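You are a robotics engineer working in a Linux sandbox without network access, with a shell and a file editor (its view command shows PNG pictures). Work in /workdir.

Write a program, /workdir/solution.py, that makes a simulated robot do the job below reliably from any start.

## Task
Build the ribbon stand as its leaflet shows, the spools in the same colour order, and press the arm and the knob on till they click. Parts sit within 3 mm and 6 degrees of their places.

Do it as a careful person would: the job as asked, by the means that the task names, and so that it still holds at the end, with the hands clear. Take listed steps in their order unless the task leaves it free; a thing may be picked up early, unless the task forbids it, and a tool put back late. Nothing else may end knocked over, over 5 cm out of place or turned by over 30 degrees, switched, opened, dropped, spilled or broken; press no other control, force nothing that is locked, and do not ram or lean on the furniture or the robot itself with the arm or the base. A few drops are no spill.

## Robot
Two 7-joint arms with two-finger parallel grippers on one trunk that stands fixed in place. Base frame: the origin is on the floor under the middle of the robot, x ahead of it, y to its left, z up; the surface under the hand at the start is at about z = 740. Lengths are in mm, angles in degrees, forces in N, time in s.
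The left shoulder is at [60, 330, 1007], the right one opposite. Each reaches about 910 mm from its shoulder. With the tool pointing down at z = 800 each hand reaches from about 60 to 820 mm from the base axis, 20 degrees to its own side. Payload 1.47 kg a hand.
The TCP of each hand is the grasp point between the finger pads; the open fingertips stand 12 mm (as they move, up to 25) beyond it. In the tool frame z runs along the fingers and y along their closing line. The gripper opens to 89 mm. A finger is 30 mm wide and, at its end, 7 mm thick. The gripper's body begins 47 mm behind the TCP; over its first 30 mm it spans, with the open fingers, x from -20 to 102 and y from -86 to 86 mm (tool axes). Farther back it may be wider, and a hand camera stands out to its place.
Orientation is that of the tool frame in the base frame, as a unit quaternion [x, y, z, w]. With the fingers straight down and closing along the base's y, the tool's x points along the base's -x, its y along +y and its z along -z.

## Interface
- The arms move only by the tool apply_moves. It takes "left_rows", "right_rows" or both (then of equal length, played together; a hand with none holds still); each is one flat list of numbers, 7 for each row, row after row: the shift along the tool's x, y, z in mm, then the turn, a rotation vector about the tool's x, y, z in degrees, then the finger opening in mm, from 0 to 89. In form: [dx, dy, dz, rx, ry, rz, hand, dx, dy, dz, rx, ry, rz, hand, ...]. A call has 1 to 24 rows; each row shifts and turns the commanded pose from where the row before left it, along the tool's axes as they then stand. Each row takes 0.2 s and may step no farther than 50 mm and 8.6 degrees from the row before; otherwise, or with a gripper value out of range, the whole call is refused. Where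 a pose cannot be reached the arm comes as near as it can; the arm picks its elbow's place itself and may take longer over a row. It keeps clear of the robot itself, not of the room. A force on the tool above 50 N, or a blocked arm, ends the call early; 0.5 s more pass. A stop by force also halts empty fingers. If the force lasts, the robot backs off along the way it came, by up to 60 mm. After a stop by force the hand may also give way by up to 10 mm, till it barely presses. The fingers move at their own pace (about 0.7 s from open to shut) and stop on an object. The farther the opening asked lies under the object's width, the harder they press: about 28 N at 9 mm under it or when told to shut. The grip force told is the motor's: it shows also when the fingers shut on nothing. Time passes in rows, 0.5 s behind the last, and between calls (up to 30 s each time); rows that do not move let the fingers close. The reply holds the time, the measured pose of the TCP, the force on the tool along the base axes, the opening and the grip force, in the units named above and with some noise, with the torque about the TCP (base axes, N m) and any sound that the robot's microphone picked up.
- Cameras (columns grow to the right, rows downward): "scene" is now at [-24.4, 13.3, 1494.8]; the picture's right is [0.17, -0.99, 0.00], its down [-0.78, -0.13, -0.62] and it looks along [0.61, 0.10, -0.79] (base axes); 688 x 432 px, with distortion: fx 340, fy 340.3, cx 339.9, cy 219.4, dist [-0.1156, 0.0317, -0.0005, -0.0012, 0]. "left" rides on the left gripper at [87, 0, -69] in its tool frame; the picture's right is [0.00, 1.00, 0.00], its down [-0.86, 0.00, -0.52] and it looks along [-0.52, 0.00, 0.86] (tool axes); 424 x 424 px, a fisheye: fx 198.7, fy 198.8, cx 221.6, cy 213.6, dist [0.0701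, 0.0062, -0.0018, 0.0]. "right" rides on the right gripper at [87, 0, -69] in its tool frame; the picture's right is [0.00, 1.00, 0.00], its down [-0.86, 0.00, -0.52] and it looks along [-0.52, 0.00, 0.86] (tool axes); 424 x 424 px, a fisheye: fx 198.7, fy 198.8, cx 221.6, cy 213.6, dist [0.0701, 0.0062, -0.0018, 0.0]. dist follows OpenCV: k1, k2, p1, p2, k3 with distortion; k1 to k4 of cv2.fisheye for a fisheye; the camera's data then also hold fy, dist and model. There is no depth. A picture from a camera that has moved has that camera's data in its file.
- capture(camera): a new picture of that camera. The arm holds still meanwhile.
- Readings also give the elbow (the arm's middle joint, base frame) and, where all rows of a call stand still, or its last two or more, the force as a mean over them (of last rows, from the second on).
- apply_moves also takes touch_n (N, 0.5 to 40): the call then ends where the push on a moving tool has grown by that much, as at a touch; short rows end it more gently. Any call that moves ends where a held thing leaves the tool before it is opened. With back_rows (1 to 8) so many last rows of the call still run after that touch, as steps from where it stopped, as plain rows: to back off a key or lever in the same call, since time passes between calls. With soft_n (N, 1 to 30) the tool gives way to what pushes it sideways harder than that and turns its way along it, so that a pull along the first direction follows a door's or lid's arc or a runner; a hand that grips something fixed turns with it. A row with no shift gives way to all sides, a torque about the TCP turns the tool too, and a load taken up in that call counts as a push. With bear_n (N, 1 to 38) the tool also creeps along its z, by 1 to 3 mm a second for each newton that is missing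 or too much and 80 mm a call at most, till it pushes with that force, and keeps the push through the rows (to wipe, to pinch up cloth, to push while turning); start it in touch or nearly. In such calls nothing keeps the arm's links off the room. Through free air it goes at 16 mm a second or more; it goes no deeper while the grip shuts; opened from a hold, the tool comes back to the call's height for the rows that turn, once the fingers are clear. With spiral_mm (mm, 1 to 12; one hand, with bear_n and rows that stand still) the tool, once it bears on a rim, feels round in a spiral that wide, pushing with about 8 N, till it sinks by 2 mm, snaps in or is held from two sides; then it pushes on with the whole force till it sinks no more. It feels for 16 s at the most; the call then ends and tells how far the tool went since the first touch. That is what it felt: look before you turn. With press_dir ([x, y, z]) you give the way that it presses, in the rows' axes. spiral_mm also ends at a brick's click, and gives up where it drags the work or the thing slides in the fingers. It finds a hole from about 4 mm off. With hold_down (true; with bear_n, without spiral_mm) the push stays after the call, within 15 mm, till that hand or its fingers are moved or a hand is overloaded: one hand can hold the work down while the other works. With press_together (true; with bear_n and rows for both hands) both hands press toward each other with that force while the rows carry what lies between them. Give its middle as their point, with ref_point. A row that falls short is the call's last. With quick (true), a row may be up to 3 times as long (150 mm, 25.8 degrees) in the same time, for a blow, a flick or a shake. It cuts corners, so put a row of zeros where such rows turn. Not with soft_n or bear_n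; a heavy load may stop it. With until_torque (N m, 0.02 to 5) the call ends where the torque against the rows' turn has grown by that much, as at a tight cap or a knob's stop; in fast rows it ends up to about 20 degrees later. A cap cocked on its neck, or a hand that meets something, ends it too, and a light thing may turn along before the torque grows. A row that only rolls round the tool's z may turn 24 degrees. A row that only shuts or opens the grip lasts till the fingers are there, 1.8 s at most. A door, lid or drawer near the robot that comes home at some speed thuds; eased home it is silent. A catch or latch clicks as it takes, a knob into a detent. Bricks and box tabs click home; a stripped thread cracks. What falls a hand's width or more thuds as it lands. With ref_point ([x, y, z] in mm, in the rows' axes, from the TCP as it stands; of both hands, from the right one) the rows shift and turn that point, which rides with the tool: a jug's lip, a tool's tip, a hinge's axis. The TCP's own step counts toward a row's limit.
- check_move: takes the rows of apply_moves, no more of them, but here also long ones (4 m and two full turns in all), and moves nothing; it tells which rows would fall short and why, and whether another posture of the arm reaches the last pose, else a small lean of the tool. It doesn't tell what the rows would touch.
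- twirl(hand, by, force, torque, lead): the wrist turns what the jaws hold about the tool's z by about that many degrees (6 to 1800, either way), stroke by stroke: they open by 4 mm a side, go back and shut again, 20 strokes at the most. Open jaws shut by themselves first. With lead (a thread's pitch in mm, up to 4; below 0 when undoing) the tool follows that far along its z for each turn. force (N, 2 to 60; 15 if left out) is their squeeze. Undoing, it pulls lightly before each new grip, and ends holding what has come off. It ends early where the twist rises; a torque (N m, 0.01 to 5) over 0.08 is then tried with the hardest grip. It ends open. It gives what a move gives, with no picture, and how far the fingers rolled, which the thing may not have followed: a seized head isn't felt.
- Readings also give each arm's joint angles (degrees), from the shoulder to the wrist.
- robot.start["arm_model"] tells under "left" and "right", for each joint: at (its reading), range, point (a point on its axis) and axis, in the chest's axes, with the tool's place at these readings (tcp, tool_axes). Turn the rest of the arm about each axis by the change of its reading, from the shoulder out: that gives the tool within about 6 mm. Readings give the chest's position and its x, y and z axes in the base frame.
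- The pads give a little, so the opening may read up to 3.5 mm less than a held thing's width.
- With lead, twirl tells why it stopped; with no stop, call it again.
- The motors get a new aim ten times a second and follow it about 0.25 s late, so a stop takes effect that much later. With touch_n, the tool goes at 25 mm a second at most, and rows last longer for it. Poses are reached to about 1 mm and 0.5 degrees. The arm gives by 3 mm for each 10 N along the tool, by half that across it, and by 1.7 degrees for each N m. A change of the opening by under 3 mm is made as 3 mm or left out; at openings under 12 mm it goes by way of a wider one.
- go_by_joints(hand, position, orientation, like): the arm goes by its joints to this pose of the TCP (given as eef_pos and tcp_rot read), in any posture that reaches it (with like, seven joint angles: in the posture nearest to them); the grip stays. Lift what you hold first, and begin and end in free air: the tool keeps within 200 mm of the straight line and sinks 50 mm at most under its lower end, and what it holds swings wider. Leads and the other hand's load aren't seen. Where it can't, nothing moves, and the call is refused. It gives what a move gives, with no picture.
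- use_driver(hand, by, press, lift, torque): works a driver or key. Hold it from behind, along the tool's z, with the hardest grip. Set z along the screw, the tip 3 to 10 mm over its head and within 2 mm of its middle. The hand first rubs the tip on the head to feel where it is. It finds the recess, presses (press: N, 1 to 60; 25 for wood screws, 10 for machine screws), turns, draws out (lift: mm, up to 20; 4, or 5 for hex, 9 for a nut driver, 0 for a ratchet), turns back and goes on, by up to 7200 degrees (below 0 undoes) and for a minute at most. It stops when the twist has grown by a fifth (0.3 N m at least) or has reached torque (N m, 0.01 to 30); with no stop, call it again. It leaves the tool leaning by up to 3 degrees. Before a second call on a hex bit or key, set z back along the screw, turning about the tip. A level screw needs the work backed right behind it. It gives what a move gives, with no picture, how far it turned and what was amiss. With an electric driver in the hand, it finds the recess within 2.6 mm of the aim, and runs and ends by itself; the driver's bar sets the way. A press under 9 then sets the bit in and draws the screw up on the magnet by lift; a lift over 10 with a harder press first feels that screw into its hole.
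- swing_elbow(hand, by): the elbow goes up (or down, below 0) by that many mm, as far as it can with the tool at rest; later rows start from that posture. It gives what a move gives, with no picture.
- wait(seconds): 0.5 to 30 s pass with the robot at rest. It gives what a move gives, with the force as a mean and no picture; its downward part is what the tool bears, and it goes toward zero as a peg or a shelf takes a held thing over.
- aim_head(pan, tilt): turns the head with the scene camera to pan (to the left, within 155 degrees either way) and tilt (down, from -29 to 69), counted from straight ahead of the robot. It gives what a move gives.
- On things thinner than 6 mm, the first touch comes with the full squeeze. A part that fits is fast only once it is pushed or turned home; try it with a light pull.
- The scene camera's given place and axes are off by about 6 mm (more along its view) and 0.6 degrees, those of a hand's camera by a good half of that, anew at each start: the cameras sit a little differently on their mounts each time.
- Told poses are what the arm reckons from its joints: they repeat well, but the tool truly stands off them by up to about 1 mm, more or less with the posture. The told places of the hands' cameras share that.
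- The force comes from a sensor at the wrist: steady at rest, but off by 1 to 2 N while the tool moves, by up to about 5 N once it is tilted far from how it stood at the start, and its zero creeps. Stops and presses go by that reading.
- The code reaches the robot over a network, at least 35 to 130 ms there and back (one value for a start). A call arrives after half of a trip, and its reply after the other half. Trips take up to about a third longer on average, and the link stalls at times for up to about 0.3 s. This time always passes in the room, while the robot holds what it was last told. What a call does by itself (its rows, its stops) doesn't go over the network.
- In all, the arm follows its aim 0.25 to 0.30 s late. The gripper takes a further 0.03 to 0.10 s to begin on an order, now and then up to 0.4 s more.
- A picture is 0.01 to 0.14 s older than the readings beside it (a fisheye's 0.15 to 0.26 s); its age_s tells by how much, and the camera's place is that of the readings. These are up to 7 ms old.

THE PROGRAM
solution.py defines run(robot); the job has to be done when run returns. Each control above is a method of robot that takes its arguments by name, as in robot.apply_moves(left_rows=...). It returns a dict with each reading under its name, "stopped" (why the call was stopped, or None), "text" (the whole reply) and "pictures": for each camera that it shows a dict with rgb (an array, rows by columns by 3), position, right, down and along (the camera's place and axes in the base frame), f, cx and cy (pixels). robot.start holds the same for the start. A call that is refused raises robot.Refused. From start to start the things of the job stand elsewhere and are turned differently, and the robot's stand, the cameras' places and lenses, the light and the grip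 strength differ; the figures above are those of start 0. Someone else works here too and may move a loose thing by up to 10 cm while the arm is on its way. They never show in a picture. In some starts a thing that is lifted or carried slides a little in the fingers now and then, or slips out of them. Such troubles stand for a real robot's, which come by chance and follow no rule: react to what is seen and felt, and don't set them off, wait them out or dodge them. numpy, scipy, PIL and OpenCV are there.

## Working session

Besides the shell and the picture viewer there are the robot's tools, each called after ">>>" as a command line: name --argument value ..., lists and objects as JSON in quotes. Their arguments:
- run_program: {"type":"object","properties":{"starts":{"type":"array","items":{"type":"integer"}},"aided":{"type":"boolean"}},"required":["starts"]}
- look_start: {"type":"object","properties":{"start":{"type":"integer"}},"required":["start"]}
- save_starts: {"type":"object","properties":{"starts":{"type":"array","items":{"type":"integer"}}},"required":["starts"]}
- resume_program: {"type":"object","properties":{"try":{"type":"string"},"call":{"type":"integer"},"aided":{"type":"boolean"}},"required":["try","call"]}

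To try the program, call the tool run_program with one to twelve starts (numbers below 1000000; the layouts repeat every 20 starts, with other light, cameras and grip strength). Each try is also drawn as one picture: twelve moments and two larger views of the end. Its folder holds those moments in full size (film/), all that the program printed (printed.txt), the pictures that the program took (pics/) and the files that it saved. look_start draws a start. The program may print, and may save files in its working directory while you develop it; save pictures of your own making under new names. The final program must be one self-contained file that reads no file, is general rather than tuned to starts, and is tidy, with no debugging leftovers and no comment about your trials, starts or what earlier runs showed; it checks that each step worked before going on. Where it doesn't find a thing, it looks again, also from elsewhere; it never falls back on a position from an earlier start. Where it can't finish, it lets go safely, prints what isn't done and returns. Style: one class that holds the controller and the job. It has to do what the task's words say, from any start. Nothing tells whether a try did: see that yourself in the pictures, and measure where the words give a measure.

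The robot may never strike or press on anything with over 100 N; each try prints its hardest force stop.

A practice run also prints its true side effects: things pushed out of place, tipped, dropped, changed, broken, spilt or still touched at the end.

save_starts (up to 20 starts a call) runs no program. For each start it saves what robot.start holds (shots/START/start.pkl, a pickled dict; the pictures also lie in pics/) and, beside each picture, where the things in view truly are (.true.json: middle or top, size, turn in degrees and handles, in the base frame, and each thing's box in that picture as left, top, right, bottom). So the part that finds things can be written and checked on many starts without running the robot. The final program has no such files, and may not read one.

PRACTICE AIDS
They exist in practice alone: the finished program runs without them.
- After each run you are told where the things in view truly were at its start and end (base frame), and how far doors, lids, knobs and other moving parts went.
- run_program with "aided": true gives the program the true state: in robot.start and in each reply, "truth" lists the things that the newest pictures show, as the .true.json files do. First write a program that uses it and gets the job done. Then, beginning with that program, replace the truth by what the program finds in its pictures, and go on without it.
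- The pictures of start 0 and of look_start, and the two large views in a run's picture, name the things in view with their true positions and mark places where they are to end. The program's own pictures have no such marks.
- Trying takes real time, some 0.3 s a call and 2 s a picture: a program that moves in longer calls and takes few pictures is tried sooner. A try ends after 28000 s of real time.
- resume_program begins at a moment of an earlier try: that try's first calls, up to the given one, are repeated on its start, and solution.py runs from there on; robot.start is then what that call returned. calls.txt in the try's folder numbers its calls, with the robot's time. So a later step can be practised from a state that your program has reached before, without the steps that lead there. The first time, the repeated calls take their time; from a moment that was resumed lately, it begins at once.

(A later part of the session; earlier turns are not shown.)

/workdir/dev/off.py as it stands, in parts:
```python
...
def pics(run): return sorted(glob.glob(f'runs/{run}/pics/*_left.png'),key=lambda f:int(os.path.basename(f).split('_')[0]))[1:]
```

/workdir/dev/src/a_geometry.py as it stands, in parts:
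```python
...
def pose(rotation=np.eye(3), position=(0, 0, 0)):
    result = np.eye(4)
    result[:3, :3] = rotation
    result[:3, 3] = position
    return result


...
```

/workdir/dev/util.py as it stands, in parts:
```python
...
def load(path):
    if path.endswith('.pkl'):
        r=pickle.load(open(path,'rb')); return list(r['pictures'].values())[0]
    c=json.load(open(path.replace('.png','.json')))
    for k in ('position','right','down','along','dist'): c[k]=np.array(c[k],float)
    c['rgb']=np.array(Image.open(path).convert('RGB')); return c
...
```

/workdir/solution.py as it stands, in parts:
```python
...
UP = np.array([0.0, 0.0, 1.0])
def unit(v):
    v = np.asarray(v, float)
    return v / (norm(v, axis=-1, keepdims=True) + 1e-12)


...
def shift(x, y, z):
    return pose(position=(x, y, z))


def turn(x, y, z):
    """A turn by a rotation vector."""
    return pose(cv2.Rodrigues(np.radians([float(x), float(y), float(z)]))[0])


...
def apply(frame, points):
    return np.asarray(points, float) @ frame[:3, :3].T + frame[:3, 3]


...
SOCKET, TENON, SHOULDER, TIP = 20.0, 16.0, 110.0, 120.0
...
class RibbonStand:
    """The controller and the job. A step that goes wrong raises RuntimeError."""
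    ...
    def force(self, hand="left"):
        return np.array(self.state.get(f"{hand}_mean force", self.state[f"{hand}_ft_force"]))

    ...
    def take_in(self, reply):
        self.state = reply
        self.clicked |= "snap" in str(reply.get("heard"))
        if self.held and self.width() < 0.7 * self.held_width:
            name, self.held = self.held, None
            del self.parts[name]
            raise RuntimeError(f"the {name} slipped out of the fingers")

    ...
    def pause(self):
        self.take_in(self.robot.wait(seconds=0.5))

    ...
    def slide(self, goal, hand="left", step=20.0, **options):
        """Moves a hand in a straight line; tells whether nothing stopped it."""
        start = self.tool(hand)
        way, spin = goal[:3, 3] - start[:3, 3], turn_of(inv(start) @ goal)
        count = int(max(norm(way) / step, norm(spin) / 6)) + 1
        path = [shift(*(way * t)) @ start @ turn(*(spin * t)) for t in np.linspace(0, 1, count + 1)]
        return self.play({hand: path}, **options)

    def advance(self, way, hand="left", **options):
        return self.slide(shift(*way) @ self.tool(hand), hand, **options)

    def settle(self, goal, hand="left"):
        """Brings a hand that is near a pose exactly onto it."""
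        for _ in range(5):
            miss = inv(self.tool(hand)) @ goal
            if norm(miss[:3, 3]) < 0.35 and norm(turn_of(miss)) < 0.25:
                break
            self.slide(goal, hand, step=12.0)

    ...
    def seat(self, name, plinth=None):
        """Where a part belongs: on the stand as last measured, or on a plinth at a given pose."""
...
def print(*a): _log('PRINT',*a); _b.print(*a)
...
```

>>> run_program --starts '[0,2,11,12]' --aided true

```text
start 0: the program ran to its end; ended at 959 s after 816 calls; force stops 0; side effects: none; picture: runs/016_start0/film.png
truly, at the start (base frame, mm): ribbon stand plinth middle [594.0, -102.0, 754.0], turned -91.0 degrees; ribbon stand upright middle [621.0, 134.0, 751.0], turned -179.0 degrees; satin ribbon spool middle [484.0, 297.0, 750.0], turned -110.0 degrees; satin ribbon spool middle [594.0, 271.0, 750.0], turned 149.0 degrees; satin ribbon spool middle [537.0, 398.0, 750.0], turned 175.0 degrees; satin ribbon spool middle [495.0, 170.0, 750.0], turned 141.0 degrees; satin ribbon spool middle [634.0, 395.0, 750.0], turned 135.0 degrees; ribbon stand arm middle [423.0, 19.0, 760.0], turned 15.0 degrees; ribbon stand knob middle [719.0, 362.0, 750.0], turned 77.0 degrees; dowel rest middle [425.0, 13.0, 750.0], turned -75.0 degrees; pressure cup middle [482.0, -255.0, 747.0], turned -90.0 degrees; waxer thumb nut middle [482.0, -335.0, 747.0], turned -90.0 degrees
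truly, at the end (base frame, mm): ribbon stand plinth middle [586.0, -29.0, 754.0], turned 79.0 degrees; ribbon stand upright middle [575.0, -92.0, 803.0], turned -101.0 degrees; satin ribbon spool middle [580.0, -65.0, 834.0], turned 86.0 degrees; satin ribbon spool middle [583.0, -45.0, 833.0], turned 169.0 degrees; satin ribbon spool middle [587.0, -25.0, 832.0], turned -8.0 degrees; satin ribbon spool middle [591.0, -6.0, 832.0], turned -8.0 degrees; satin ribbon spool middle [594.0, 15.0, 831.0], turned -12.0 degrees; ribbon stand arm middle [586.0, -29.0, 834.0], turned -145.0 degrees; ribbon stand knob middle [599.0, 39.0, 832.0], turned 167.0 degrees; worn wax ring middle [482.0, -415.0, 748.0], turned -90.0 degrees; waxer thumb nut middle [482.0, -335.0, 747.0], turned -90.0 degrees; pressure cup middle [482.0, -255.0, 747.0], turned -90.0 degrees; scrap tray middle [492.0, -545.0, 753.0], turned -90.0 degrees; new wax ring middle [592.0, -485.0, 748.0], turned -90.0 degrees
the purple slipped out of the fingers
done ['plinth', 'upright', 'arm', 'red', 'yellow', 'green', 'blue', 'purple', 'knob'] calls 816 cpu 43

start 2: the program ran to its end; ended at 159 s after 128 calls; force stops 0; side effects: ribbon upright is still touched; picture: runs/016_start2/film.png
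truly, at the start (base frame, mm): ribbon stand plinth middle [598.0, 104.0, 754.0], turned 131.0 degrees; ribbon stand upright middle [609.0, 254.0, 751.0], turned -177.0 degrees; satin ribbon spool middle [639.0, 341.0, 750.0], turned 34.0 degrees; satin ribbon spool middle [513.0, 502.0, 750.0], turned 160.0 degrees; satin ribbon spool middle [515.0, 377.0, 750.0], turned -152.0 degrees; satin ribbon spool middle [418.0, 185.0, 750.0], turned -173.0 degrees; satin ribbon spool middle [759.0, 486.0, 750.0], turned -61.0 degrees; ribbon stand arm middle [443.0, -5.0, 760.0], turned -3.0 degrees; ribbon stand knob middle [458.0, 303.0, 750.0], turned 3.0 degrees; dowel rest middle [443.0, -11.0, 750.0], turned -93.0 degrees; pressure cup middle [482.0, -155.0, 747.0], turned -90.0 degrees; waxer thumb nut middle [482.0, -235.0, 747.0], turned -90.0 degrees; ribbon stand leaflet middle [809.0, 166.0, 873.0], turned -90.0 degrees; worn wax ring middle [482.0, -315.0, 748.0], turned -90.0 degrees
truly, at the end (base frame, mm): ribbon stand plinth middle [640.0, 59.0, 754.0], turned 90.0 degrees; ribbon stand upright middle [646.0, 36.0, 856.0], turned 89.0 degrees; satin ribbon spool middle [639.0, 341.0, 750.0], turned 34.0 degrees; satin ribbon spool middle [513.0, 502.0, 750.0], turned 160.0 degrees; satin ribbon spool middle [515.0, 377.0, 750.0], turned -152.0 degrees; satin ribbon spool middle [418.0, 185.0, 750.0], turned -173.0 degrees; ribbon stand arm middle [443.0, -5.0, 760.0], turned -3.0 degrees; ribbon stand knob middle [458.0, 303.0, 750.0], turned 3.0 degrees; ribbon stand leaflet middle [809.0, 166.0, 873.0], turned -90.0 degrees; dowel rest middle [443.0, -11.0, 750.0], turned -93.0 degrees; pressure cup middle [482.0, -155.0, 747.0], turned -90.0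 degrees; scrap tray middle [492.0, -445.0, 753.0], turned -90.0 degrees; worn wax ring middle [482.0, -315.0, 748.0], turned -90.0 degrees; waxer thumb nut middle [482.0, -235.0, 747.0], turned -90.0 degrees; new wax ring middle [592.0, -385.0, 748.0], turned -90.0 degrees; yarn waxer leaflet middle [821.0, -295.0, 873.0], turned -90.0 degrees
the left hand met something on its way
CRASH KeyError()
done ['plinth'] calls 128 cpu 20

start 11: the program ran to its end; ended at 204 s after 160 calls; force stops 0; side effects: ribbon upright is still touched; picture: runs/016_start11/film.png
truly, at the start (base frame, mm): ribbon stand plinth middle [665.0, 38.0, 754.0], turned 61.0 degrees; ribbon stand upright middle [682.0, 244.0, 751.0], turned 126.0 degrees; satin ribbon spool middle [596.0, 454.0, 750.0], turned -48.0 degrees; satin ribbon spool middle [483.0, 455.0, 750.0], turned -82.0 degrees; satin ribbon spool middle [792.0, 454.0, 750.0], turned 174.0 degrees; satin ribbon spool middle [476.0, 330.0, 750.0], turned 118.0 degrees; satin ribbon spool middle [570.0, 274.0, 750.0], turned -72.0 degrees; ribbon stand arm middle [528.0, 26.0, 760.0], turned 7.0 degrees; ribbon stand knob middle [493.0, 170.0, 750.0], turned -14.0 degrees; dowel rest middle [530.0, 20.0, 750.0], turned -83.0 degrees; pressure cup middle [532.0, -155.0, 747.0], turned -90.0 degrees; waxer thumb nut middle [532.0, -235.0, 747.0], turned -90.0 degrees; worn wax ring middle [532.0, -315.0, 748.0], turned -90.0 degrees; ribbon stand leaflet middle [871.0, 185.0, 873.0], turned -90.0 degrees
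truly, at the end (base frame, mm): ribbon stand plinth middle [671.0, 227.0, 754.0], turned 91.0 degrees; ribbon stand upright middle [668.0, 159.0, 834.0], turned 94.0 degrees; satin ribbon spool middle [596.0, 454.0, 750.0], turned -48.0 degrees; satin ribbon spool middle [483.0, 455.0, 750.0], turned -82.0 degrees; satin ribbon spool middle [792.0, 454.0, 750.0], turned 174.0 degrees; satin ribbon spool middle [476.0, 330.0, 750.0], turned 118.0 degrees; satin ribbon spool middle [570.0, 274.0, 750.0], turned -72.0 degrees; ribbon stand arm middle [528.0, 26.0, 760.0], turned 7.0 degrees; ribbon stand knob middle [493.0, 170.0, 750.0], turned -14.0 degrees; ribbon stand leaflet middle [871.0, 185.0, 873.0], turned -90.0 degrees; dowel rest middle [530.0, 20.0, 750.0], turned -83.0 degrees; scrap tray middle [542.0, -445.0, 753.0], turned -90.0 degrees; worn wax ring middle [532.0, -315.0, 748.0], turned -90.0 degrees; waxer thumb nut middle [532.0, -235.0, 747.0], turned -90.0 degrees; pressure cup middle [532.0, -155.0, 747.0], turned -90.0 degrees; new wax ring middle [642.0, -385.0, 748.0], turned -90.0 degrees
the plinth is not where it was
CRASH KeyError()
done ['plinth'] calls 160 cpu 20

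start 12: the program ran to its end; ended at 829 s after 694 calls; force stops 0; side effects: none; picture: runs/016_start12/film.png
truly, at the start (base frame, mm): ribbon stand plinth middle [713.0, 70.0, 754.0], turned -90.0 degrees; ribbon stand upright middle [667.0, 235.0, 751.0], turned 154.0 degrees; satin ribbon spool middle [513.0, 432.0, 750.0], turned -32.0 degrees; satin ribbon spool middle [615.0, 338.0, 750.0], turned 0.0 degrees; satin ribbon spool middle [617.0, 131.0, 750.0], turned -2.0 degrees; satin ribbon spool middle [499.0, 305.0, 750.0], turned 60.0 degrees; satin ribbon spool middle [761.0, 450.0, 750.0], turned -160.0 degrees; ribbon stand arm middle [544.0, 103.0, 760.0], turned -2.0 degrees; ribbon stand knob middle [617.0, 45.0, 750.0], turned -179.0 degrees; dowel rest middle [545.0, 97.0, 750.0], turned -92.0 degrees; pressure cup middle [532.0, -155.0, 747.0], turned -90.0 degrees; waxer thumb nut middle [532.0, -235.0, 747.0], turned -90.0 degrees
truly, at the end (base frame, mm): ribbon stand plinth middle [695.0, 61.0, 754.0], turned 80.0 degrees; ribbon stand upright middle [683.0, -2.0, 803.0], turned -100.0 degrees; satin ribbon spool middle [688.0, 25.0, 834.0], turned -10.0 degrees; satin ribbon spool middle [692.0, 44.0, 833.0], turned 170.0 degrees; satin ribbon spool middle [695.0, 64.0, 832.0], turned -12.0 degrees; satin ribbon spool middle [699.0, 84.0, 832.0], turned -17.0 degrees; satin ribbon spool middle [703.0, 103.0, 831.0], turned -10.0 degrees; ribbon stand arm middle [695.0, 61.0, 834.0], turned -179.0 degrees; ribbon stand knob middle [708.0, 129.0, 832.0], turned 81.0 degrees; scrap tray middle [542.0, -445.0, 753.0], turned -90.0 degrees; worn wax ring middle [532.0, -315.0, 748.0], turned -90.0 degrees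; waxer thumb nut middle [532.0, -235.0, 747.0], turned -90.0 degrees; new wax ring middle [642.0, -385.0, 748.0], turned -90.0 degrees; dowel rest middle [545.0, 97.0, 750.0], turned -92.0 degrees; pressure cup middle [532.0, -155.0, 747.0], turned -90.0 degrees
done ['plinth', 'upright', 'arm', 'red', 'yellow', 'green', 'blue', 'purple', 'knob'] calls 694 cpu 38
```

```bash
cd /workdir && cat > dev/L <<'E'
#!/bin/bash
# L run start [grep-pattern]
f=$(printf "/workdir/runs/%03d_start%s/log.txt" $1 $2)
grep -E "${3:-.}" $f | sed 's/, /,/g; s/\.0\b//g; s/  */ /g' | cut -c1-${W:-210}
E
chmod +x dev/L; dev/L 16 12 | grep -v travel | head -64; echo; dev/L 16 2 | tail -22 | head -9; echo; dev/L 16 11 | grep -v '^ [A-Z~a-z]' | tail -16
```

```text
 0 survey 0 t 0.00
 28 mount [-0.42,1.09,2.83] [-0.25,0.24,0.25] 739.98 ['red','yellow','green','blue','purple'] plinth err[0.6,0.8,-0]t0 upright err[0.5,0.4,0]t0 red err[0,0.7,-0]t0 yellow err[0.9,0.8,-0]t0 green err[0.7,1.1,-0]
 28 == build plinth t 55.00
 28 move_part plinth . t 55.00
 33 relocate plinth moved 0.31 sup 0.81 plinth err[0.3,0.6,-0]t0
 46 picked plinth (90,0,0) 8.47 w 17.60 sup 0.70 0.77 [-0.54,86.59,36.19] plinth err[-0.9,0.2,-0.5]t0
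 47 set_down [694.2,56.5,738.8]/[-100,-180] t 78.30
 64 relocate plinth moved 1.22 sup 0.85 plinth err[0.4,0.2,0.5]t0
 64 == build upright t 108.10
 64 unbrace t 108.10
 64 move_part upright . t 108.10
 69 relocate upright moved 0.55 sup 0.81 upright err[0.3,0,-0]t0
 84 picked upright (0,0,0) 3.01 w 43.90 sup 0.84 0.82 [35.84,0.58,4.52] upright err[-0,-0.3,0.2]t0
 85 set_down [654.4,265.5,761.4]/[-65,-180] t 131.10
 100 relocate upright moved 1.47 sup 0.82 upright err[-0.6,1,0.4]t0
 116 picked upright (180,45,36) 1.21 w 43.90 sup 0.82 0.84 [-1.05,0.65,10.27] upright err[-0.5,0.5,-0.4]t0
 122 stand sup 0.80 moved [0.06,-0.12,-0.23] lean -89.47 plinth err[0.5,0.1,0.3]t0
 126 held [0.17,0.08,-0.74] [-0.01,0.58,-0] sup 0.77 0.77 w 43.90 upright err[0.6,0.1,0.2]t79
 151 stand sup 0.78 moved [0.37,2.62,-0.03] lean -0.30 plinth err[1.3,1,0.2]t0 upright err[0.4,1.2,-0.1]t90
 151 confirm upright sup 0.79 [-0.12,0.02,-0.04]
 151 == build arm t 221.60
 156 relocate arm moved 1.21 sup 0.61 arm err[0.4,0.8,0]t90
 170 picked arm (0,-20,0) 0.68 w 12.00 sup 0.73 0.74 [-52.28,0.39,34.93] arm err[-0,-0.1,1.1]t90
 171 engage arm 13.00 t 243.80
 180 stand sup 0.72 moved [-0.16,0.12,-0.22] lean -0.53 plinth err[0.9,1.4,-0.1]t0 upright err[0.3,1.4,-0.3]t90
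 180 unbrace t 257.10
 189 braced [677,-49.3,837]/[80,60] [-0.2,-0.7,-1.4]
 197 stand sup 0.67 moved [-0.2,-0.12,-0.07] lean -0.84 plinth err[0.9,1.6,-0.2]t0 upright err[0.1,0.3,-0.4]t90
 197 held [0.04,0.21,0.41] [0.14,0.22,-0] sup 0.66 0.61 w 12.00 arm err[0.8,1.9,1.5]t90
 215 feed True (0,0) [0.37,-0.03,2.61] [0.6,0.5,-1.8]
 215 press 19.00 t 292.60
 224 ! apply_moves None snap [697.9,61.4,852.2] 12.00
 224 force [2.5,11.2,-0.3] [-3,-9.9,-0.3]
 238 stand sup 0.73 moved [0.63,1.78,-0.64] lean -0.17 plinth err[0.5,1.1,-0.3]t0 upright err[0.4,1.7,-0.3]t92 arm err[0.7,0.6,1.9]t92
 238 confirm arm sup 0.68 [-0,-0.09,-0.12]
 238 == build red t 316.30
 243 relocate red moved 0.75 sup 0.90 red err[0,-0.1,0]t0
 260 picked red (80,49,0) 1.03 w 55.20 sup 0.86 0.86 [-15.74,0.53,22.41] red err[0.4,-0.1,1]t0
 261 engage red 18.00 t 341.80
 269 stand sup 0.71 moved [-0.94,-0.21,-0.02] lean -0.49 plinth err[0.1,1.1,-0.9]t0 upright err[-0.2,1.6,-0.7]t92 arm err[-0.2,0.4,1.9]t92
 269 held [0.17,0.03,-0.16] [0.01,-0.71,0] sup 0.83 0.83 w 55.20 red err[0.5,0.4,0.7]t90
 289 feed True (0,0) [-0.43,-0.21,96.67] [1,0.5,-1.7]
 302 stand sup 0.75 moved [0.68,0.66,0.07] lean 0.02 plinth err[0.6,0.6,-0.7]t0 upright err[0.4,2,-0.4]t92 arm err[0.5,1,1.6]t92 red err[1,1.1,0.4]t92
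 302 confirm red sup 0.77 [0.34,-1.52,0.01]
 302 == build yellow t 391.20
 308 relocate yellow moved 1.06 sup 0.89 yellow err[-0.2,1,-0]t0
 325 picked yellow (-70,49,0) 0.75 w 54.90 sup 0.87 0.84 [-15.75,0.53,24.15] yellow err[-1.1,0.9,0.6]t0
 326 engage yellow 18.00 t 418.40
 335 stand sup 0.76 moved [-0.56,1.02,-1.1] lean 0.81 plinth err[-0.1,0.3,-1.3]t0 upright err[-0.1,2.6,-1.1]t92 arm err[-0.1,2.1,0]t92 red err[0.5,2.1,-0.7]t92
 336 braced [676.6,-47.3,836.4]/[80,60] [-0.4,-2.5,-2]
 344 stand sup 0.81 moved [0.08,1.07,-0.51] lean 1.37 plinth err[-0,0.9,-1.6]t0 upright err[-0.1,2.3,-1.3]t92 arm err[0.1,2.1,-0.9]t92 red err[0.5,2.2,-1.2]t92
 345 braced [676.7,-44.7,837.3]/[80,60] [-0.5,-2.5,-0.8]
 353 stand sup 0.80 moved [0.2,2.04,0] lean 1.43 plinth err[0.4,0.2,-1.7]t0 upright err[-0.1,2.4,-1.3]t92 arm err[0.4,2.1,-0.9]t92 red err[0.7,2.2,-1.2]t92
 354 braced [675.8,-42.6,836.6]/[79,60] [-1.3,-2.9,-1.1]
 354 held [0.1,0.05,-0] [0.02,-0.59,0] sup 0.78 0.78 w 54.90 yellow err[1.2,0.5,-0.2]t92
 374 feed True (0,0) [-0.03,-0.03,75.51] [1,0.1,-1.8]
 387 stand sup 0.76 moved [-0.04,0,0.31] lean 1.18 plinth err[1,0.3,-1.4]t0 upright err[-0.1,0.5,-1.2]t92 arm err[0.4,0.1,-0.5]t92 yellow err[0.5,0.4,-0.4]t92
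 387 confirm yellow sup 0.74 [0.25,0.25,-0.19]
 387 == build green t 486.10
 392 relocate green moved 0.79 sup 0.86 green err[0.3,0.4,-0]t0
 409 picked green (30,49,0) 1.70 w 56.00 sup 0.85 0.86 [-15.76,0.58,23.33] green err[-0,0.1,0.8]t0
 410 engage green 18.00 t 511.90
 418 stand sup 0.78 moved [-0.37,0.32,-0.85] lean 1.75 plinth err[0.3,0,-1.7]t0 upright err[-0.7,0.5,-1.6]t92 arm err[0.1,0.4,-1.5]t92 yellow err[0.1,0.7,-1.2]t92
 418 held [0.12,0.11,-0.34] [0.02,-0.62,0] sup 0.79 0.79 w 56.00 green err[0.6,0.6,-0]t91

 91 travel l [579.2,256.7,779.9]/[-76,-0] [-47,48,62,112,-53,55,-34] 0.17
 102 travel l [587.3,224.4,838.9]/[-77,-15] [-31,44,60,99,-50,76,-30] 0.01
 104 relocate upright moved 1.13 sup 0.78 upright err[-0.1,-0.2,-0.2]t0
 121 picked upright (0,-15,30) 1.01 w 44.00 sup 0.74 0.73 [2.49,-0.25,6.9] upright err[-0.2,1.6,0.2]t0
 124 travel l [639.8,177.5,874.6]/[-90,45] [-56,74,80,99,-34,54,-68] 0.15
 126 stand sup 0.84 moved [-0.39,-0.39,-0] lean -89.60 plinth err[0.7,-0.7,-0.2]t0
 128 ! apply_moves stopped in row 9 (left hand): the arm was blocked (forearm on something outside); the commanded pose is now the measured one None [646.6,45.1,891.3] 44.00
 128 PRINT the left hand met something on its way
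 128 recover t 159.30

 93 held [-0.06,-0.08,-0.01] [0.16,0.08,-0.1] sup 0.76 0.76 w 43.90 upright err[-0.6,-0,-1.3]t79
 109 travel l [667.5,170.1,878.8]/[-90,45] [-43,56,62,92,-2,50,-87] 0.02
 111 stand sup 0.86 moved [0.95,-0.51,-0.02] lean -89.97 plinth err[-0.3,0.4,-0.1]t0
 113 travel l [672.5,-7.9,890.7]/[-89,64] [-28,70,67,86,6,39,-84] 0.02
 115 held [0.18,-0.02,0.04] [0.1,0.56,-0.06] sup 0.76 0.76 w 43.90 upright err[-0.3,-0,-0.8]t78
 133 travel l [667.1,169.6,878.7]/[-89,45] [-44,56,62,93,-3,50,-86] 0.01
 135 stand sup 0.85 moved [0.83,-0.35,-0.04] lean -89.95 plinth err[0.6,0.1,-0.1]t0
 137 travel l [673.8,-8.2,890.4]/[-88,65] [-28,71,68,86,5,38,-83] 0.02
 139 held [0.49,0.05,0.15] [0.05,1.09,0.05] sup 0.76 0.76 w 43.90 upright err[0.1,-0.4,-0.8]t78
 158 travel l [667.3,169.3,878.7]/[-89,45] [-44,55,62,93,-3,49,-85] 0.02
 160 stand sup 0.00 moved [0,0,0] lean -89.95 plinth err[-5.4,-174.9,-0.1]t0
 160 PRINT the plinth is not where it was
 160 recover t 203.40
 160 Traceback (most recent call last):
KeyError
 160 PRINT CRASH KeyError()
```

```bash
cd /workdir && cat > dev/replay.py <<'E'
"""replay.py RUN START: re-runs that try's own solution.py on its recording; saves snapshots of vision calls to /tmp/snap/RUN_START.pkl"""
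import sys,glob,pickle,os,copy,numpy as np
from PIL import Image
def recording(run,start):
    d=f'/workdir/runs/{int(run):03d}_start{start}/'
    st,calls=pickle.load(open(d+'rec.pkl','rb')); return d,st,calls
class Fake:
    class Refused(Exception): pass
    def __init__(s,d,st,calls):
        s.start=st; s.calls=list(calls); s.pics=sorted(glob.glob(d+'pics/*_left.png'),key=lambda f:int(os.path.basename(f).split('_')[0]))[1:]
    def __getattr__(s,name):
        def f(**kw):
            n,k,r=s.calls.pop(0); assert n==name,(n,name)
            if isinstance(r,str): raise s.Refused(r)
            if n=='capture': r['pictures']['left']['rgb']=np.array(Image.open(s.pics.pop(0)).convert('RGB'))
            return r
        return f
def snaps(run,start):
    out=f'/tmp/snap/{run}_{start}.pkl'
    if os.path.exists(out): return pickle.load(open(out,'rb'))
    d,st,calls=recording(run,start); G={'_REPLAY':True}; exec(compile(open(d+'solution.py').read(),d+'solution.py','exec'),G)
    S=[]
    def before(n):
        def f(self,*a,**k):
            S.append(dict(what=n,n=G['_R'][0].n,args=a,kw=k,truth=G['_R'][0].truth,vars={x:copy.copy(y) if x not in('surroundings','bare') else y for x,y in vars(self).items() if x not in('robot','cells')})); return S[-1]
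        return f
    for n in ('measure_stand','measure_held','relocate','calibrate','search','map_table','read_leaflet'):
        G['_wrap'](n,before(n),lambda self,r,c,*a,**k:c.update(result=r,after=dict(self.parts),in_hand=self.in_hand,mount=self.mount))
    G['run'](Fake(d,st,calls)); os.makedirs('/tmp/snap',exist_ok=True); pickle.dump(S,open(out,'wb')); return S
E
cat > dev/t6.py <<'E'
exec(open('/workdir/dev/off.py').read())
from replay import *
d,st,calls=recording(16,11)
for i in list(range(118,131))+list(range(143,157)):
    n,k,r=calls[i]
    if 'left_eef_pos' in r: print(i+1,n[:4],r['left_eef_pos'],r['left_ft_force'],r['left_moment'],k.get('touch_n'))
def swivel(r,hand='left'):
    m=st['arm_model'][hand]; q=r[hand+'_joint angles']; T=np.eye(4)
    for j in range(4): T=T@shift(*m['point'][j])@turn(*(np.array(m['axis'][j])*(q[j]-m['at'][j])))@shift(*-np.array(m['point'][j]))
    S=np.array(m['point'][0]); W=apply(T,m['point'][4])-S; E=apply(T,m['point'][3])-S; a=unit(W); e=unit(E-a*(E@a)); u=unit(UP-a*a[2])
    return np.degrees(np.arctan2(np.cross(u,e)@a,u@e))
for s in (2,11,12):
    d,st,calls=recording(16,s); last=None; out=[]
    for i,(n,k,r) in enumerate(calls):
        if 'left_rows' in k and 'left_elbow' in r and len(k['left_rows'])>49 and 'touch_n' not in k: out.append(f"{i+1}:{swivel(r):.0f}/{r['left_elbow'][2]:.0f}")
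    print(s,' '.join(out[:40]))
print(recording(16,2)[2][-1][2]['left_elbow'])
for s in (0,12): snaps(16,s)
E
python3 dev/t6.py
```

```text
119 appl [673.0, -7.9, 868.8] [0.0, -1.3, 2.7] [0.52, -0.09, -0.03] None
120 appl [671.8, -8.2, 868.5] [0.1, -1.3, 2.6] [0.5, -0.09, -0.05] None
121 appl [673.4, -7.5, 861.4] [0.0, -1.3, 2.7] [0.52, -0.08, -0.04] None
122 appl [672.4, -7.8, 863.0] [-0.1, -1.3, 2.6] [0.51, -0.09, -0.03] None
123 appl [672.3, -7.9, 862.7] [-0.2, -1.4, 2.8] [0.53, -0.1, 0.0] None
124 appl [672.5, -7.6, 862.7] [-0.2, -1.3, 2.7] [0.52, -0.1, 0.0] None
125 appl [672.8, -8.7, 861.2] [0.0, -1.2, 2.7] [0.52, -0.09, -0.03] None
126 wait [672.9, -8.6, 862.3] [-0.1, -1.3, 2.6] [0.5, -0.09, -0.02] None
127 appl [672.6, -7.7, 859.2] [0.2, -1.2, 2.6] [0.49, -0.08, -0.06] None
128 appl [672.5, -7.5, 856.7] [0.1, -1.3, 2.8] [0.53, -0.09, -0.05] None
129 appl [677.6, -12.6, 858.7] [-1.1, -1.0, 4.5] [0.52, -0.03, -0.02] None
130 appl [676.2, -10.4, 857.8] [-3.8, 0.1, 11.2] [0.55, 0.14, -0.08] None
131 appl [676.3, -10.5, 888.1] [-0.2, -1.3, 2.6] [0.5, -0.1, -0.01] None
144 appl [673.5, -8.4, 867.2] [0.0, -1.2, 2.6] [0.49, -0.09, -0.04] None
145 appl [673.7, -8.1, 861.8] [0.0, -1.3, 2.7] [0.51, -0.09, -0.04] None
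146 appl [673.4, -8.1, 861.7] [0.0, -1.3, 2.9] [0.53, -0.09, -0.03] None
147 appl [673.9, -8.2, 861.9] [0.0, -1.3, 2.7] [0.51, -0.09, -0.03] None
148 appl [673.9, -8.4, 861.8] [0.0, -1.4, 2.7] [0.52, -0.1, -0.04] None
149 appl [673.6, -8.5, 861.5] [0.0, -1.3, 2.6] [0.5, -0.1, -0.03] None
150 wait [673.8, -8.4, 861.6] [0.1, -1.3, 2.7] [0.52, -0.09, -0.04] None
151 appl [673.3, -8.5, 858.8] [0.1, -1.5, 2.8] [0.53, -0.08, -0.05] None
152 appl [673.5, -7.4, 856.4] [-0.2, -1.6, 2.7] [0.53, -0.1, -0.01] None
153 appl [679.7, -13.3, 856.9] [-1.4, 0.7, 3.6] [0.56, 0.04, -0.03] None
154 appl [677.5, -10.3, 855.5] [-1.0, 0.0, 7.7] [0.62, -0.08, -0.01] None
155 appl [674.3, -6.0, 852.5] [-1.5, -0.8, 13.0] [0.41, -0.18, 0.0] None
156 appl [673.7, -6.1, 879.9] [-0.1, -1.4, 0.0] [0.39, -0.11, -0.02] None
2 4:8/1274 9:13/1283 13:12/1300 17:-15/1257 21:-21/1253 25:-60/1151 26:-70/1069 31:-35/1198 32:-26/1176 54:-33/1150 69:-30/1220 91:-41/1187 124:-72/1078 128:-76/1049
11 4:-23/1271 9:8/1286 13:8/1303 17:-8/1252 21:-13/1250 25:-53/1142 31:-18/1213 65:-18/1118 87:-47/1151 91:-60/1087 105:-62/1066 107:-63/1075 109:-47/1150 113:-60/1088 129:-61/1067 131:-63/1074 133:-48/1150 137:-61/1084 153:-63/1060 155:-70/1035 156:-68/1052 158:-47/1153
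12 4:-19/1277 5:-14/1266 9:7/1287 13:7/1303 17:-9/1238 21:-14/1243 25:-41/1203 26:-52/1105 31:-15/1158 49:-17/1257 50:-37/1059 61:-17/1210 62:-1/1234 67:-10/1214 87:7/1192 97:-8/1224 98:-32/1206 119:-7/1269 120:-4/1180 124:-26/1112 140:-25/1098 142:-27/1119 143:-30/1123 148:-23/1191 154:-31/1211 173:-22/1227 174:-21/1170 236:-24/1180 241:-2/1280 263:-31/1139 299:-19/1263 305:-55/1133 328:33/1230 329:40/1131 384:22/1261 390:57/1121 412:35/1132 448:42/1162 453:72/1077 475:38/1130
[307.1, 491.1, 1048.9]
the purple slipped out of the fingers
done ['plinth', 'upright', 'arm', 'red', 'yellow', 'green', 'blue', 'purple', 'knob'] calls 816 cpu 54
done ['plinth', 'upright', 'arm', 'red', 'yellow', 'green', 'blue', 'purple', 'knob'] calls 694 cpu 100
```

```bash
cd /workdir && cat > dev/mkexp.py <<'E'
"""mkexp.py RUN START N: solution.py = src + debug + state of the snapshot at call N + dev/exp.py (defines experiment(job))"""
import sys,glob,pickle,zlib,base64; sys.path.insert(0,'/workdir/dev')
from replay import snaps
run,start,n=map(int,sys.argv[1:4])
s=[x for x in snaps(run,start) if x['n']==n][-1]; v=dict(s['vars'],parts=s['after'],in_hand=s['in_hand'])
src=''.join(open(f).read() for f in sorted(glob.glob('/workdir/dev/src/*.py'))+['/workdir/dev/debug.py','/workdir/dev/exp.py'])
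src+=f'''
import zlib as _z, base64 as _64
def _go(self):
    vars(self).update(_pickle.loads(_z.decompress(_64.b64decode({base64.b64encode(zlib.compress(pickle.dumps(v)))!r})))); self.pause(); experiment(self)
RibbonStand._run=RibbonStand.run; RibbonStand.run=_go
_run0=run
def run(robot):
    robot.start=dict(_pickle.loads(_64.b64decode({base64.b64encode(pickle.dumps(pickle.load(open(f'/workdir/runs/{run:03d}_start{start}/rec.pkl','rb'))[0]))!r})))
    _run0(robot)
'''
open('/workdir/solution.py','w').write(src)
E
cat > dev/exp.py <<'E'
def experiment(s):
    def tool(a,b,h,ly=0,lz=0):
        c=shift(-88,22*np.sign(lz),-22 if ly else -11)
        return s.seat("upright")@shift(SOCKET+h,b,a)@c@turn(0,ly,lz)@inv(c)@inv(s.in_hand)
    def foot(): return (apply(inv(s.seat('upright'))@s.tool()@s.in_hand,(-88,0,-11))-(-68,0,-11)).round(1)
    s.slide(tool(0,0,12)); print(s.state['left_elbow'],s.state['left_joint angles'])
    s.take_in(s.robot.swing_elbow(hand='left',by=150)); print(s.state['left_elbow'],s.state['left_joint angles'],foot(),s.state['time_s'],s.state['text'][:150])
    for a,b in [(0,0),(.8,0),(-.8,0),(0,.8),(0,-.8),(1.5,0),(-1.5,0),(0,1.5),(0,-1.5),(2.2,0),(-2.2,0),(0,2.2),(0,-2.2),(0,0)]:
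        s.settle(tool(a,b,5)); s.settle(tool(a,b,2)); f0=s.force(); p0=foot()
        s.slide(tool(a,b,-1),step=1.); p1=foot(); s.slide(tool(a,b,-4),step=1.)
        print(a,b,p0,p1,foot(),(s.force()-f0).round(1))
        s.advance(UP*9,step=3.)
    print(s.state['left_elbow'])
E
python3 dev/mkexp.py 16 11 115; sed -n '115p' runs/016_start11/calls.txt
```

```text
the plinth is not where it was
CRASH KeyError()
done ['plinth'] calls 160 cpu 27
115 151.1 s capture
```

>>> resume_program --try "016_start11" --call 115 --aided true

```text
start 11: the program ran to its end; ended at 325 s after 174 calls; force stops 0; side effects: ribbon upright is still touched; picture: runs/017_start11/film.png
truly, at the start (base frame, mm): ribbon stand plinth middle [665.0, 38.0, 754.0], turned 61.0 degrees; ribbon stand upright middle [682.0, 244.0, 751.0], turned 126.0 degrees; satin ribbon spool middle [596.0, 454.0, 750.0], turned -48.0 degrees; satin ribbon spool middle [483.0, 455.0, 750.0], turned -82.0 degrees; satin ribbon spool middle [792.0, 454.0, 750.0], turned 174.0 degrees; satin ribbon spool middle [476.0, 330.0, 750.0], turned 118.0 degrees; satin ribbon spool middle [570.0, 274.0, 750.0], turned -72.0 degrees; ribbon stand arm middle [528.0, 26.0, 760.0], turned 7.0 degrees; ribbon stand knob middle [493.0, 170.0, 750.0], turned -14.0 degrees; dowel rest middle [530.0, 20.0, 750.0], turned -83.0 degrees; pressure cup middle [532.0, -155.0, 747.0], turned -90.0 degrees; waxer thumb nut middle [532.0, -235.0, 747.0], turned -90.0 degrees; worn wax ring middle [532.0, -315.0, 748.0], turned -90.0 degrees; ribbon stand leaflet middle [871.0, 185.0, 873.0], turned -90.0 degrees
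truly, at the end (base frame, mm): ribbon stand plinth middle [665.0, 55.0, 754.0], turned 91.0 degrees; ribbon stand upright middle [667.0, -11.0, 820.0], turned 120.0 degrees; satin ribbon spool middle [596.0, 454.0, 750.0], turned -48.0 degrees; satin ribbon spool middle [483.0, 455.0, 750.0], turned -82.0 degrees; satin ribbon spool middle [792.0, 454.0, 750.0], turned 174.0 degrees; satin ribbon spool middle [476.0, 330.0, 750.0], turned 118.0 degrees; satin ribbon spool middle [570.0, 274.0, 750.0], turned -72.0 degrees; ribbon stand arm middle [528.0, 26.0, 760.0], turned 7.0 degrees; ribbon stand knob middle [493.0, 170.0, 750.0], turned -14.0 degrees; dowel rest middle [530.0, 20.0, 750.0], turned -83.0 degrees; pressure cup middle [532.0, -155.0, 747.0], turned -90.0 degrees; ribbon stand leaflet middle [871.0, 185.0, 873.0], turned -90.0 degrees; waxer thumb nut middle [532.0, -235.0, 747.0], turned -90.0 degrees; scrap tray middle [542.0, -445.0, 753.0], turned -90.0 degrees; worn wax ring middle [532.0, -315.0, 748.0], turned -90.0 degrees; yarn waxer leaflet middle [871.0, -295.0, 873.0], turned -90.0 degrees
[328.0, 455.0, 1040.0] [-34.8, 80.4, 72.2, 90.5, 6.9, 35.2, -97.8]
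[317.9, 332.1, 1155.8] [-4.8, 50.4, 22.3, 85.2, 71.3, 60.1, -128.0] [14.9  1.   2.3] 155.8 time_s: 155.8
left_eef_pos: [667.3, 5.5, 870.0]
left_tcp_rot: [0.571, -0.561, 0.424, 0.424]
left_ft_force: [-0.2, -1.8, 3.1]
left_moment: [0.58, -0.08
0 0 [ 2.1 -0.5  0.2] [-1.7  0.2 -0.6] [-2.1  0.  -1.1] [-0.1 -1.5  1.4]
0.8 0 [ 2.  -0.   0.8] [-0.9  0.7  1.1] [-4.2 -0.4  0.5] [ 0.6 -0.5  0.3]
-0.8 0 [ 2.3  0.2 -0.4] [-0.3 -0.2 -1.3] [-1.7  0.6 -0.5] [-1.3  1.4  3.7]
0 0.8 [1.3 0.7 0.2] [-0.2 -0.2 -0. ] [-1.2  0.9 -0.6] [-3.2  1.5  5.6]
0 -0.8 [ 1.6 -0.8 -0.6] [-0.7 -0.8 -0.7] [-2.  -0.6  0.4] [ 0.5 -0.7  3.4]
1.5 0 [ 1.8 -0.   1.4] [-0.5  0.   1.4] [-2.1 -0.1  0.3] [ 0.4 -1.5  4.1]
-1.5 0 [ 1.6 -0.6 -0.9] [-0.5  0.4 -2.1] [-0.7  0.7 -2.1] [-1.4  1.4  5. ]
0 1.5 [2.4 1.4 0.9] [-0.9  1.2 -0.3] [-0.9  1.3 -0.5] [-3.9  1.3  6.4]
0 -1.5 [ 2.1 -1.  -0.3] [-1.2 -1.3  1.2] [-1.8 -0.7  0.3] [1.8 0.5 3.6]
2.2 0 [1.2 0.2 1.8] [-0.5  0.4  2.8] [-0.7  0.2  1.6] [0.2 0.8 5.9]
-2.2 0 [ 2.3  0.4 -1.9] [-0.8 -0.4 -3.6] [-0.7 -0.5 -3.5] [-1.8  0.4  6.1]
0 2.2 [ 2.   2.2 -0. ] [-0.7  2.8  0.1] [-0.7  2.9 -0.2] [-1.5  0.8  5.7]
0 -2.2 [ 1.5 -3.4  0.1] [-0.9 -0.8  0.1] [-1.9 -1.2  0.1] [ 1.3 -0.2  3.3]
0 0 [ 2.2  0.1 -0.3] [ 2.2 -0.1 -0.4] [-8.3  1.6  2. ] [ 2.7  0.4 -4.1]
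[322.7, 337.0, 1147.0]
done ['plinth'] calls 174 cpu 1
```

```bash
cd /workdir && cat > dev/t7.py <<'E'
exec(open('/workdir/dev/off.py').read())
from replay import *
T=lambda r:pose(Rotation.from_quat(r['left_tcp_rot']).as_matrix(),r['left_eef_pos'])
for run,s in ((17,11),(16,12),(16,0)):
    d,st,calls=recording(run,s); aim=None; E=[]
    for i,(n,k,r) in enumerate(calls):
        if 'left_eef_pos' not in r or n=='check_move': continue
        if aim is None: aim=T(r)
        a0=aim
        for row in np.reshape(k.get('left_rows',[]),(-1,7)): aim=aim@pose(turn(*row[3:6])[:3,:3],row[:3])
        if r['stopped']: aim=T(r)
        E.append((i+1,n,(aim-a0)[:3,3],(T(r)-aim)[:3,3],r['left_ft_force'],len(k.get('left_rows',[]))//7))
    if run==17:
        for e in E[-30:]: print(e[0],e[1][:4],e[5],e[2].round(1),e[3].round(1),e[4][2])
    for g in (1,.6,.4,.25,.15,.05):
        b=E[0][3]; R=[]
        for p,e in zip(E,E[1:]):
            if .2<norm(e[2])<12 and norm(e[4])<4.2: R.append(e[3]-b)
            if norm(e[4])<4.2: b=b+g*(e[3]-b)
        print(s,g,np.std(R,0).round(2),np.percentile(norm(R,axis=1),97).round(1),end=' | ')
    print()
    for kind,sel in (('wait',lambda e:e[1]=='wait'),('tiny',lambda e:.1<norm(e[2])<2),('small',lambda e:2<norm(e[2])<12),('big',lambda e:norm(e[2])>30)):
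        M=ndimage.median_filter(np.array([e[3] for e in E]),(21,1)); X=np.array([(e[3]-m,unit(e[2])) for e,m in zip(E,M) if sel(e)])
        print('  ',kind,len(X),X[:,0].std(0).round(2),(X[:,0]*X[:,1]).sum(1).mean().round(2),end='')
    print()
E
python3 dev/t7.py
```

```text
145 appl 1 [-0.1 -0.2 -3.2] [ 1.3  1.5 -0.9] 3.3
146 appl 3 [-0.1  0.  -3. ] [ 1.3  1.4 -0.6] 4.0
147 appl 4 [-0.   0.  -3.3] [1.8 1.5 2.7] 9.0
148 appl 4 [-0.1 -0.   9. ] [ 1.1  1.4 -1. ] 3.2
149 appl 1 [-4.1 -0.   0.4] [ 1.1  0.6 -1.4] 3.2
150 appl 1 [-0.   0.7  0.4] [ 1.1  0.9 -0.8] 3.2
151 appl 1 [ 0.1 -0.3 -0.6] [ 0.9  1.2 -1.6] 3.2
152 appl 1 [ 0.2 -0.3  0.8] [ 1.5  0.7 -1.5] 3.2
153 appl 1 [-0.5  0.5 -0.1] [ 1.6  1.3 -0.7] 3.2
154 appl 1 [-0.1 -0.7 -3.8] [ 2.1  0.9 -1.2] 3.5
155 appl 1 [-0.5  0.5  0.5] [ 1.3  1.2 -0.8] 3.2
156 appl 1 [ 0.8 -0.2 -0.5] [ 1.7  1.4 -0.6] 3.3
157 appl 1 [-0.3 -0.2 -0.2] [ 2.1  0.6 -0.6] 3.3
158 appl 1 [-0.4  0.8  0. ] [ 1.2  0.6 -1.1] 3.3
159 appl 3 [ 0.9  0.  -2.5] [ 1.8  1.2 -1.1] 3.5
160 appl 4 [-0.6 -0.5 -3. ] [2.6 1.2 1. ] 6.6
161 appl 4 [-0.  0.  9.] [ 1.6  1.  -1.1] 3.1
162 appl 1 [2.5 0.2 0. ] [ 1.5  1.7 -1.5] 2.7
163 appl 1 [ 0.1 -0.7  0.3] [ 1.9  1.2 -0.6] 3.2
164 appl 1 [-0.3  0.5 -0.9] [ 2.   0.7 -0.7] 3.1
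165 appl 1 [-0.1  0.5  0.1] [ 1.8  1.4 -1.3] 3.3
166 appl 1 [ 0.3 -0.7  0.6] [ 2.   1.  -0.8] 3.2
167 appl 1 [-0.2  0.4 -3.5] [ 1.6  1.6 -0.8] 4.0
168 appl 1 [ 0.4 -0.6 -0.1] [ 1.7  1.  -0.1] 5.5
169 appl 1 [-0.   0.7 -0.7] [1.2 0.5 0.1] 5.8
170 appl 1 [ 0.5  0.5 -0.2] [0.9 0.2 0.3] 6.9
171 appl 1 [ 0.3  0.3 -0.2] [1.  0.2 0.4] 7.3
172 appl 4 [ 0.   0.  -3.1] [ 1.1 -0.   3.5] 11.2
173 appl 7 [-0.   0.2 -6.2] [ 1.8  1.  -0.6] 3.2
174 appl 4 [-0.1  0.   9. ] [ 1.9  1.5 -0.8] 3.1
11 1 [0.43 0.43 0.47] 1.2 | 11 0.6 [0.37 0.38 0.41] 1.1 | 11 0.4 [0.35 0.36 0.4 ] 0.9 | 11 0.25 [0.34 0.36 0.41] 1.0 | 11 0.15 [0.34 0.36 0.46] 1.3 | 11 0.05 [0.36 0.39 0.63] 2.0 | 
   wait 1 [0. 0. 0.] 0.0   tiny 106 [0.33 0.34 0.34] -0.1   small 65 [0.35 0.39 1.23] -0.6Traceback (most recent call last):
  File "/workdir/dev/t7.py", line 24, in <module>
    print('  ',kind,len(X),X[:,0].std(0).round(2),(X[:,0]*X[:,1]).sum(1).mean().round(2),end='')
                           ~^^^^^
IndexError: too many indices for array: array is 1-dimensional, but 2 were indexed
```

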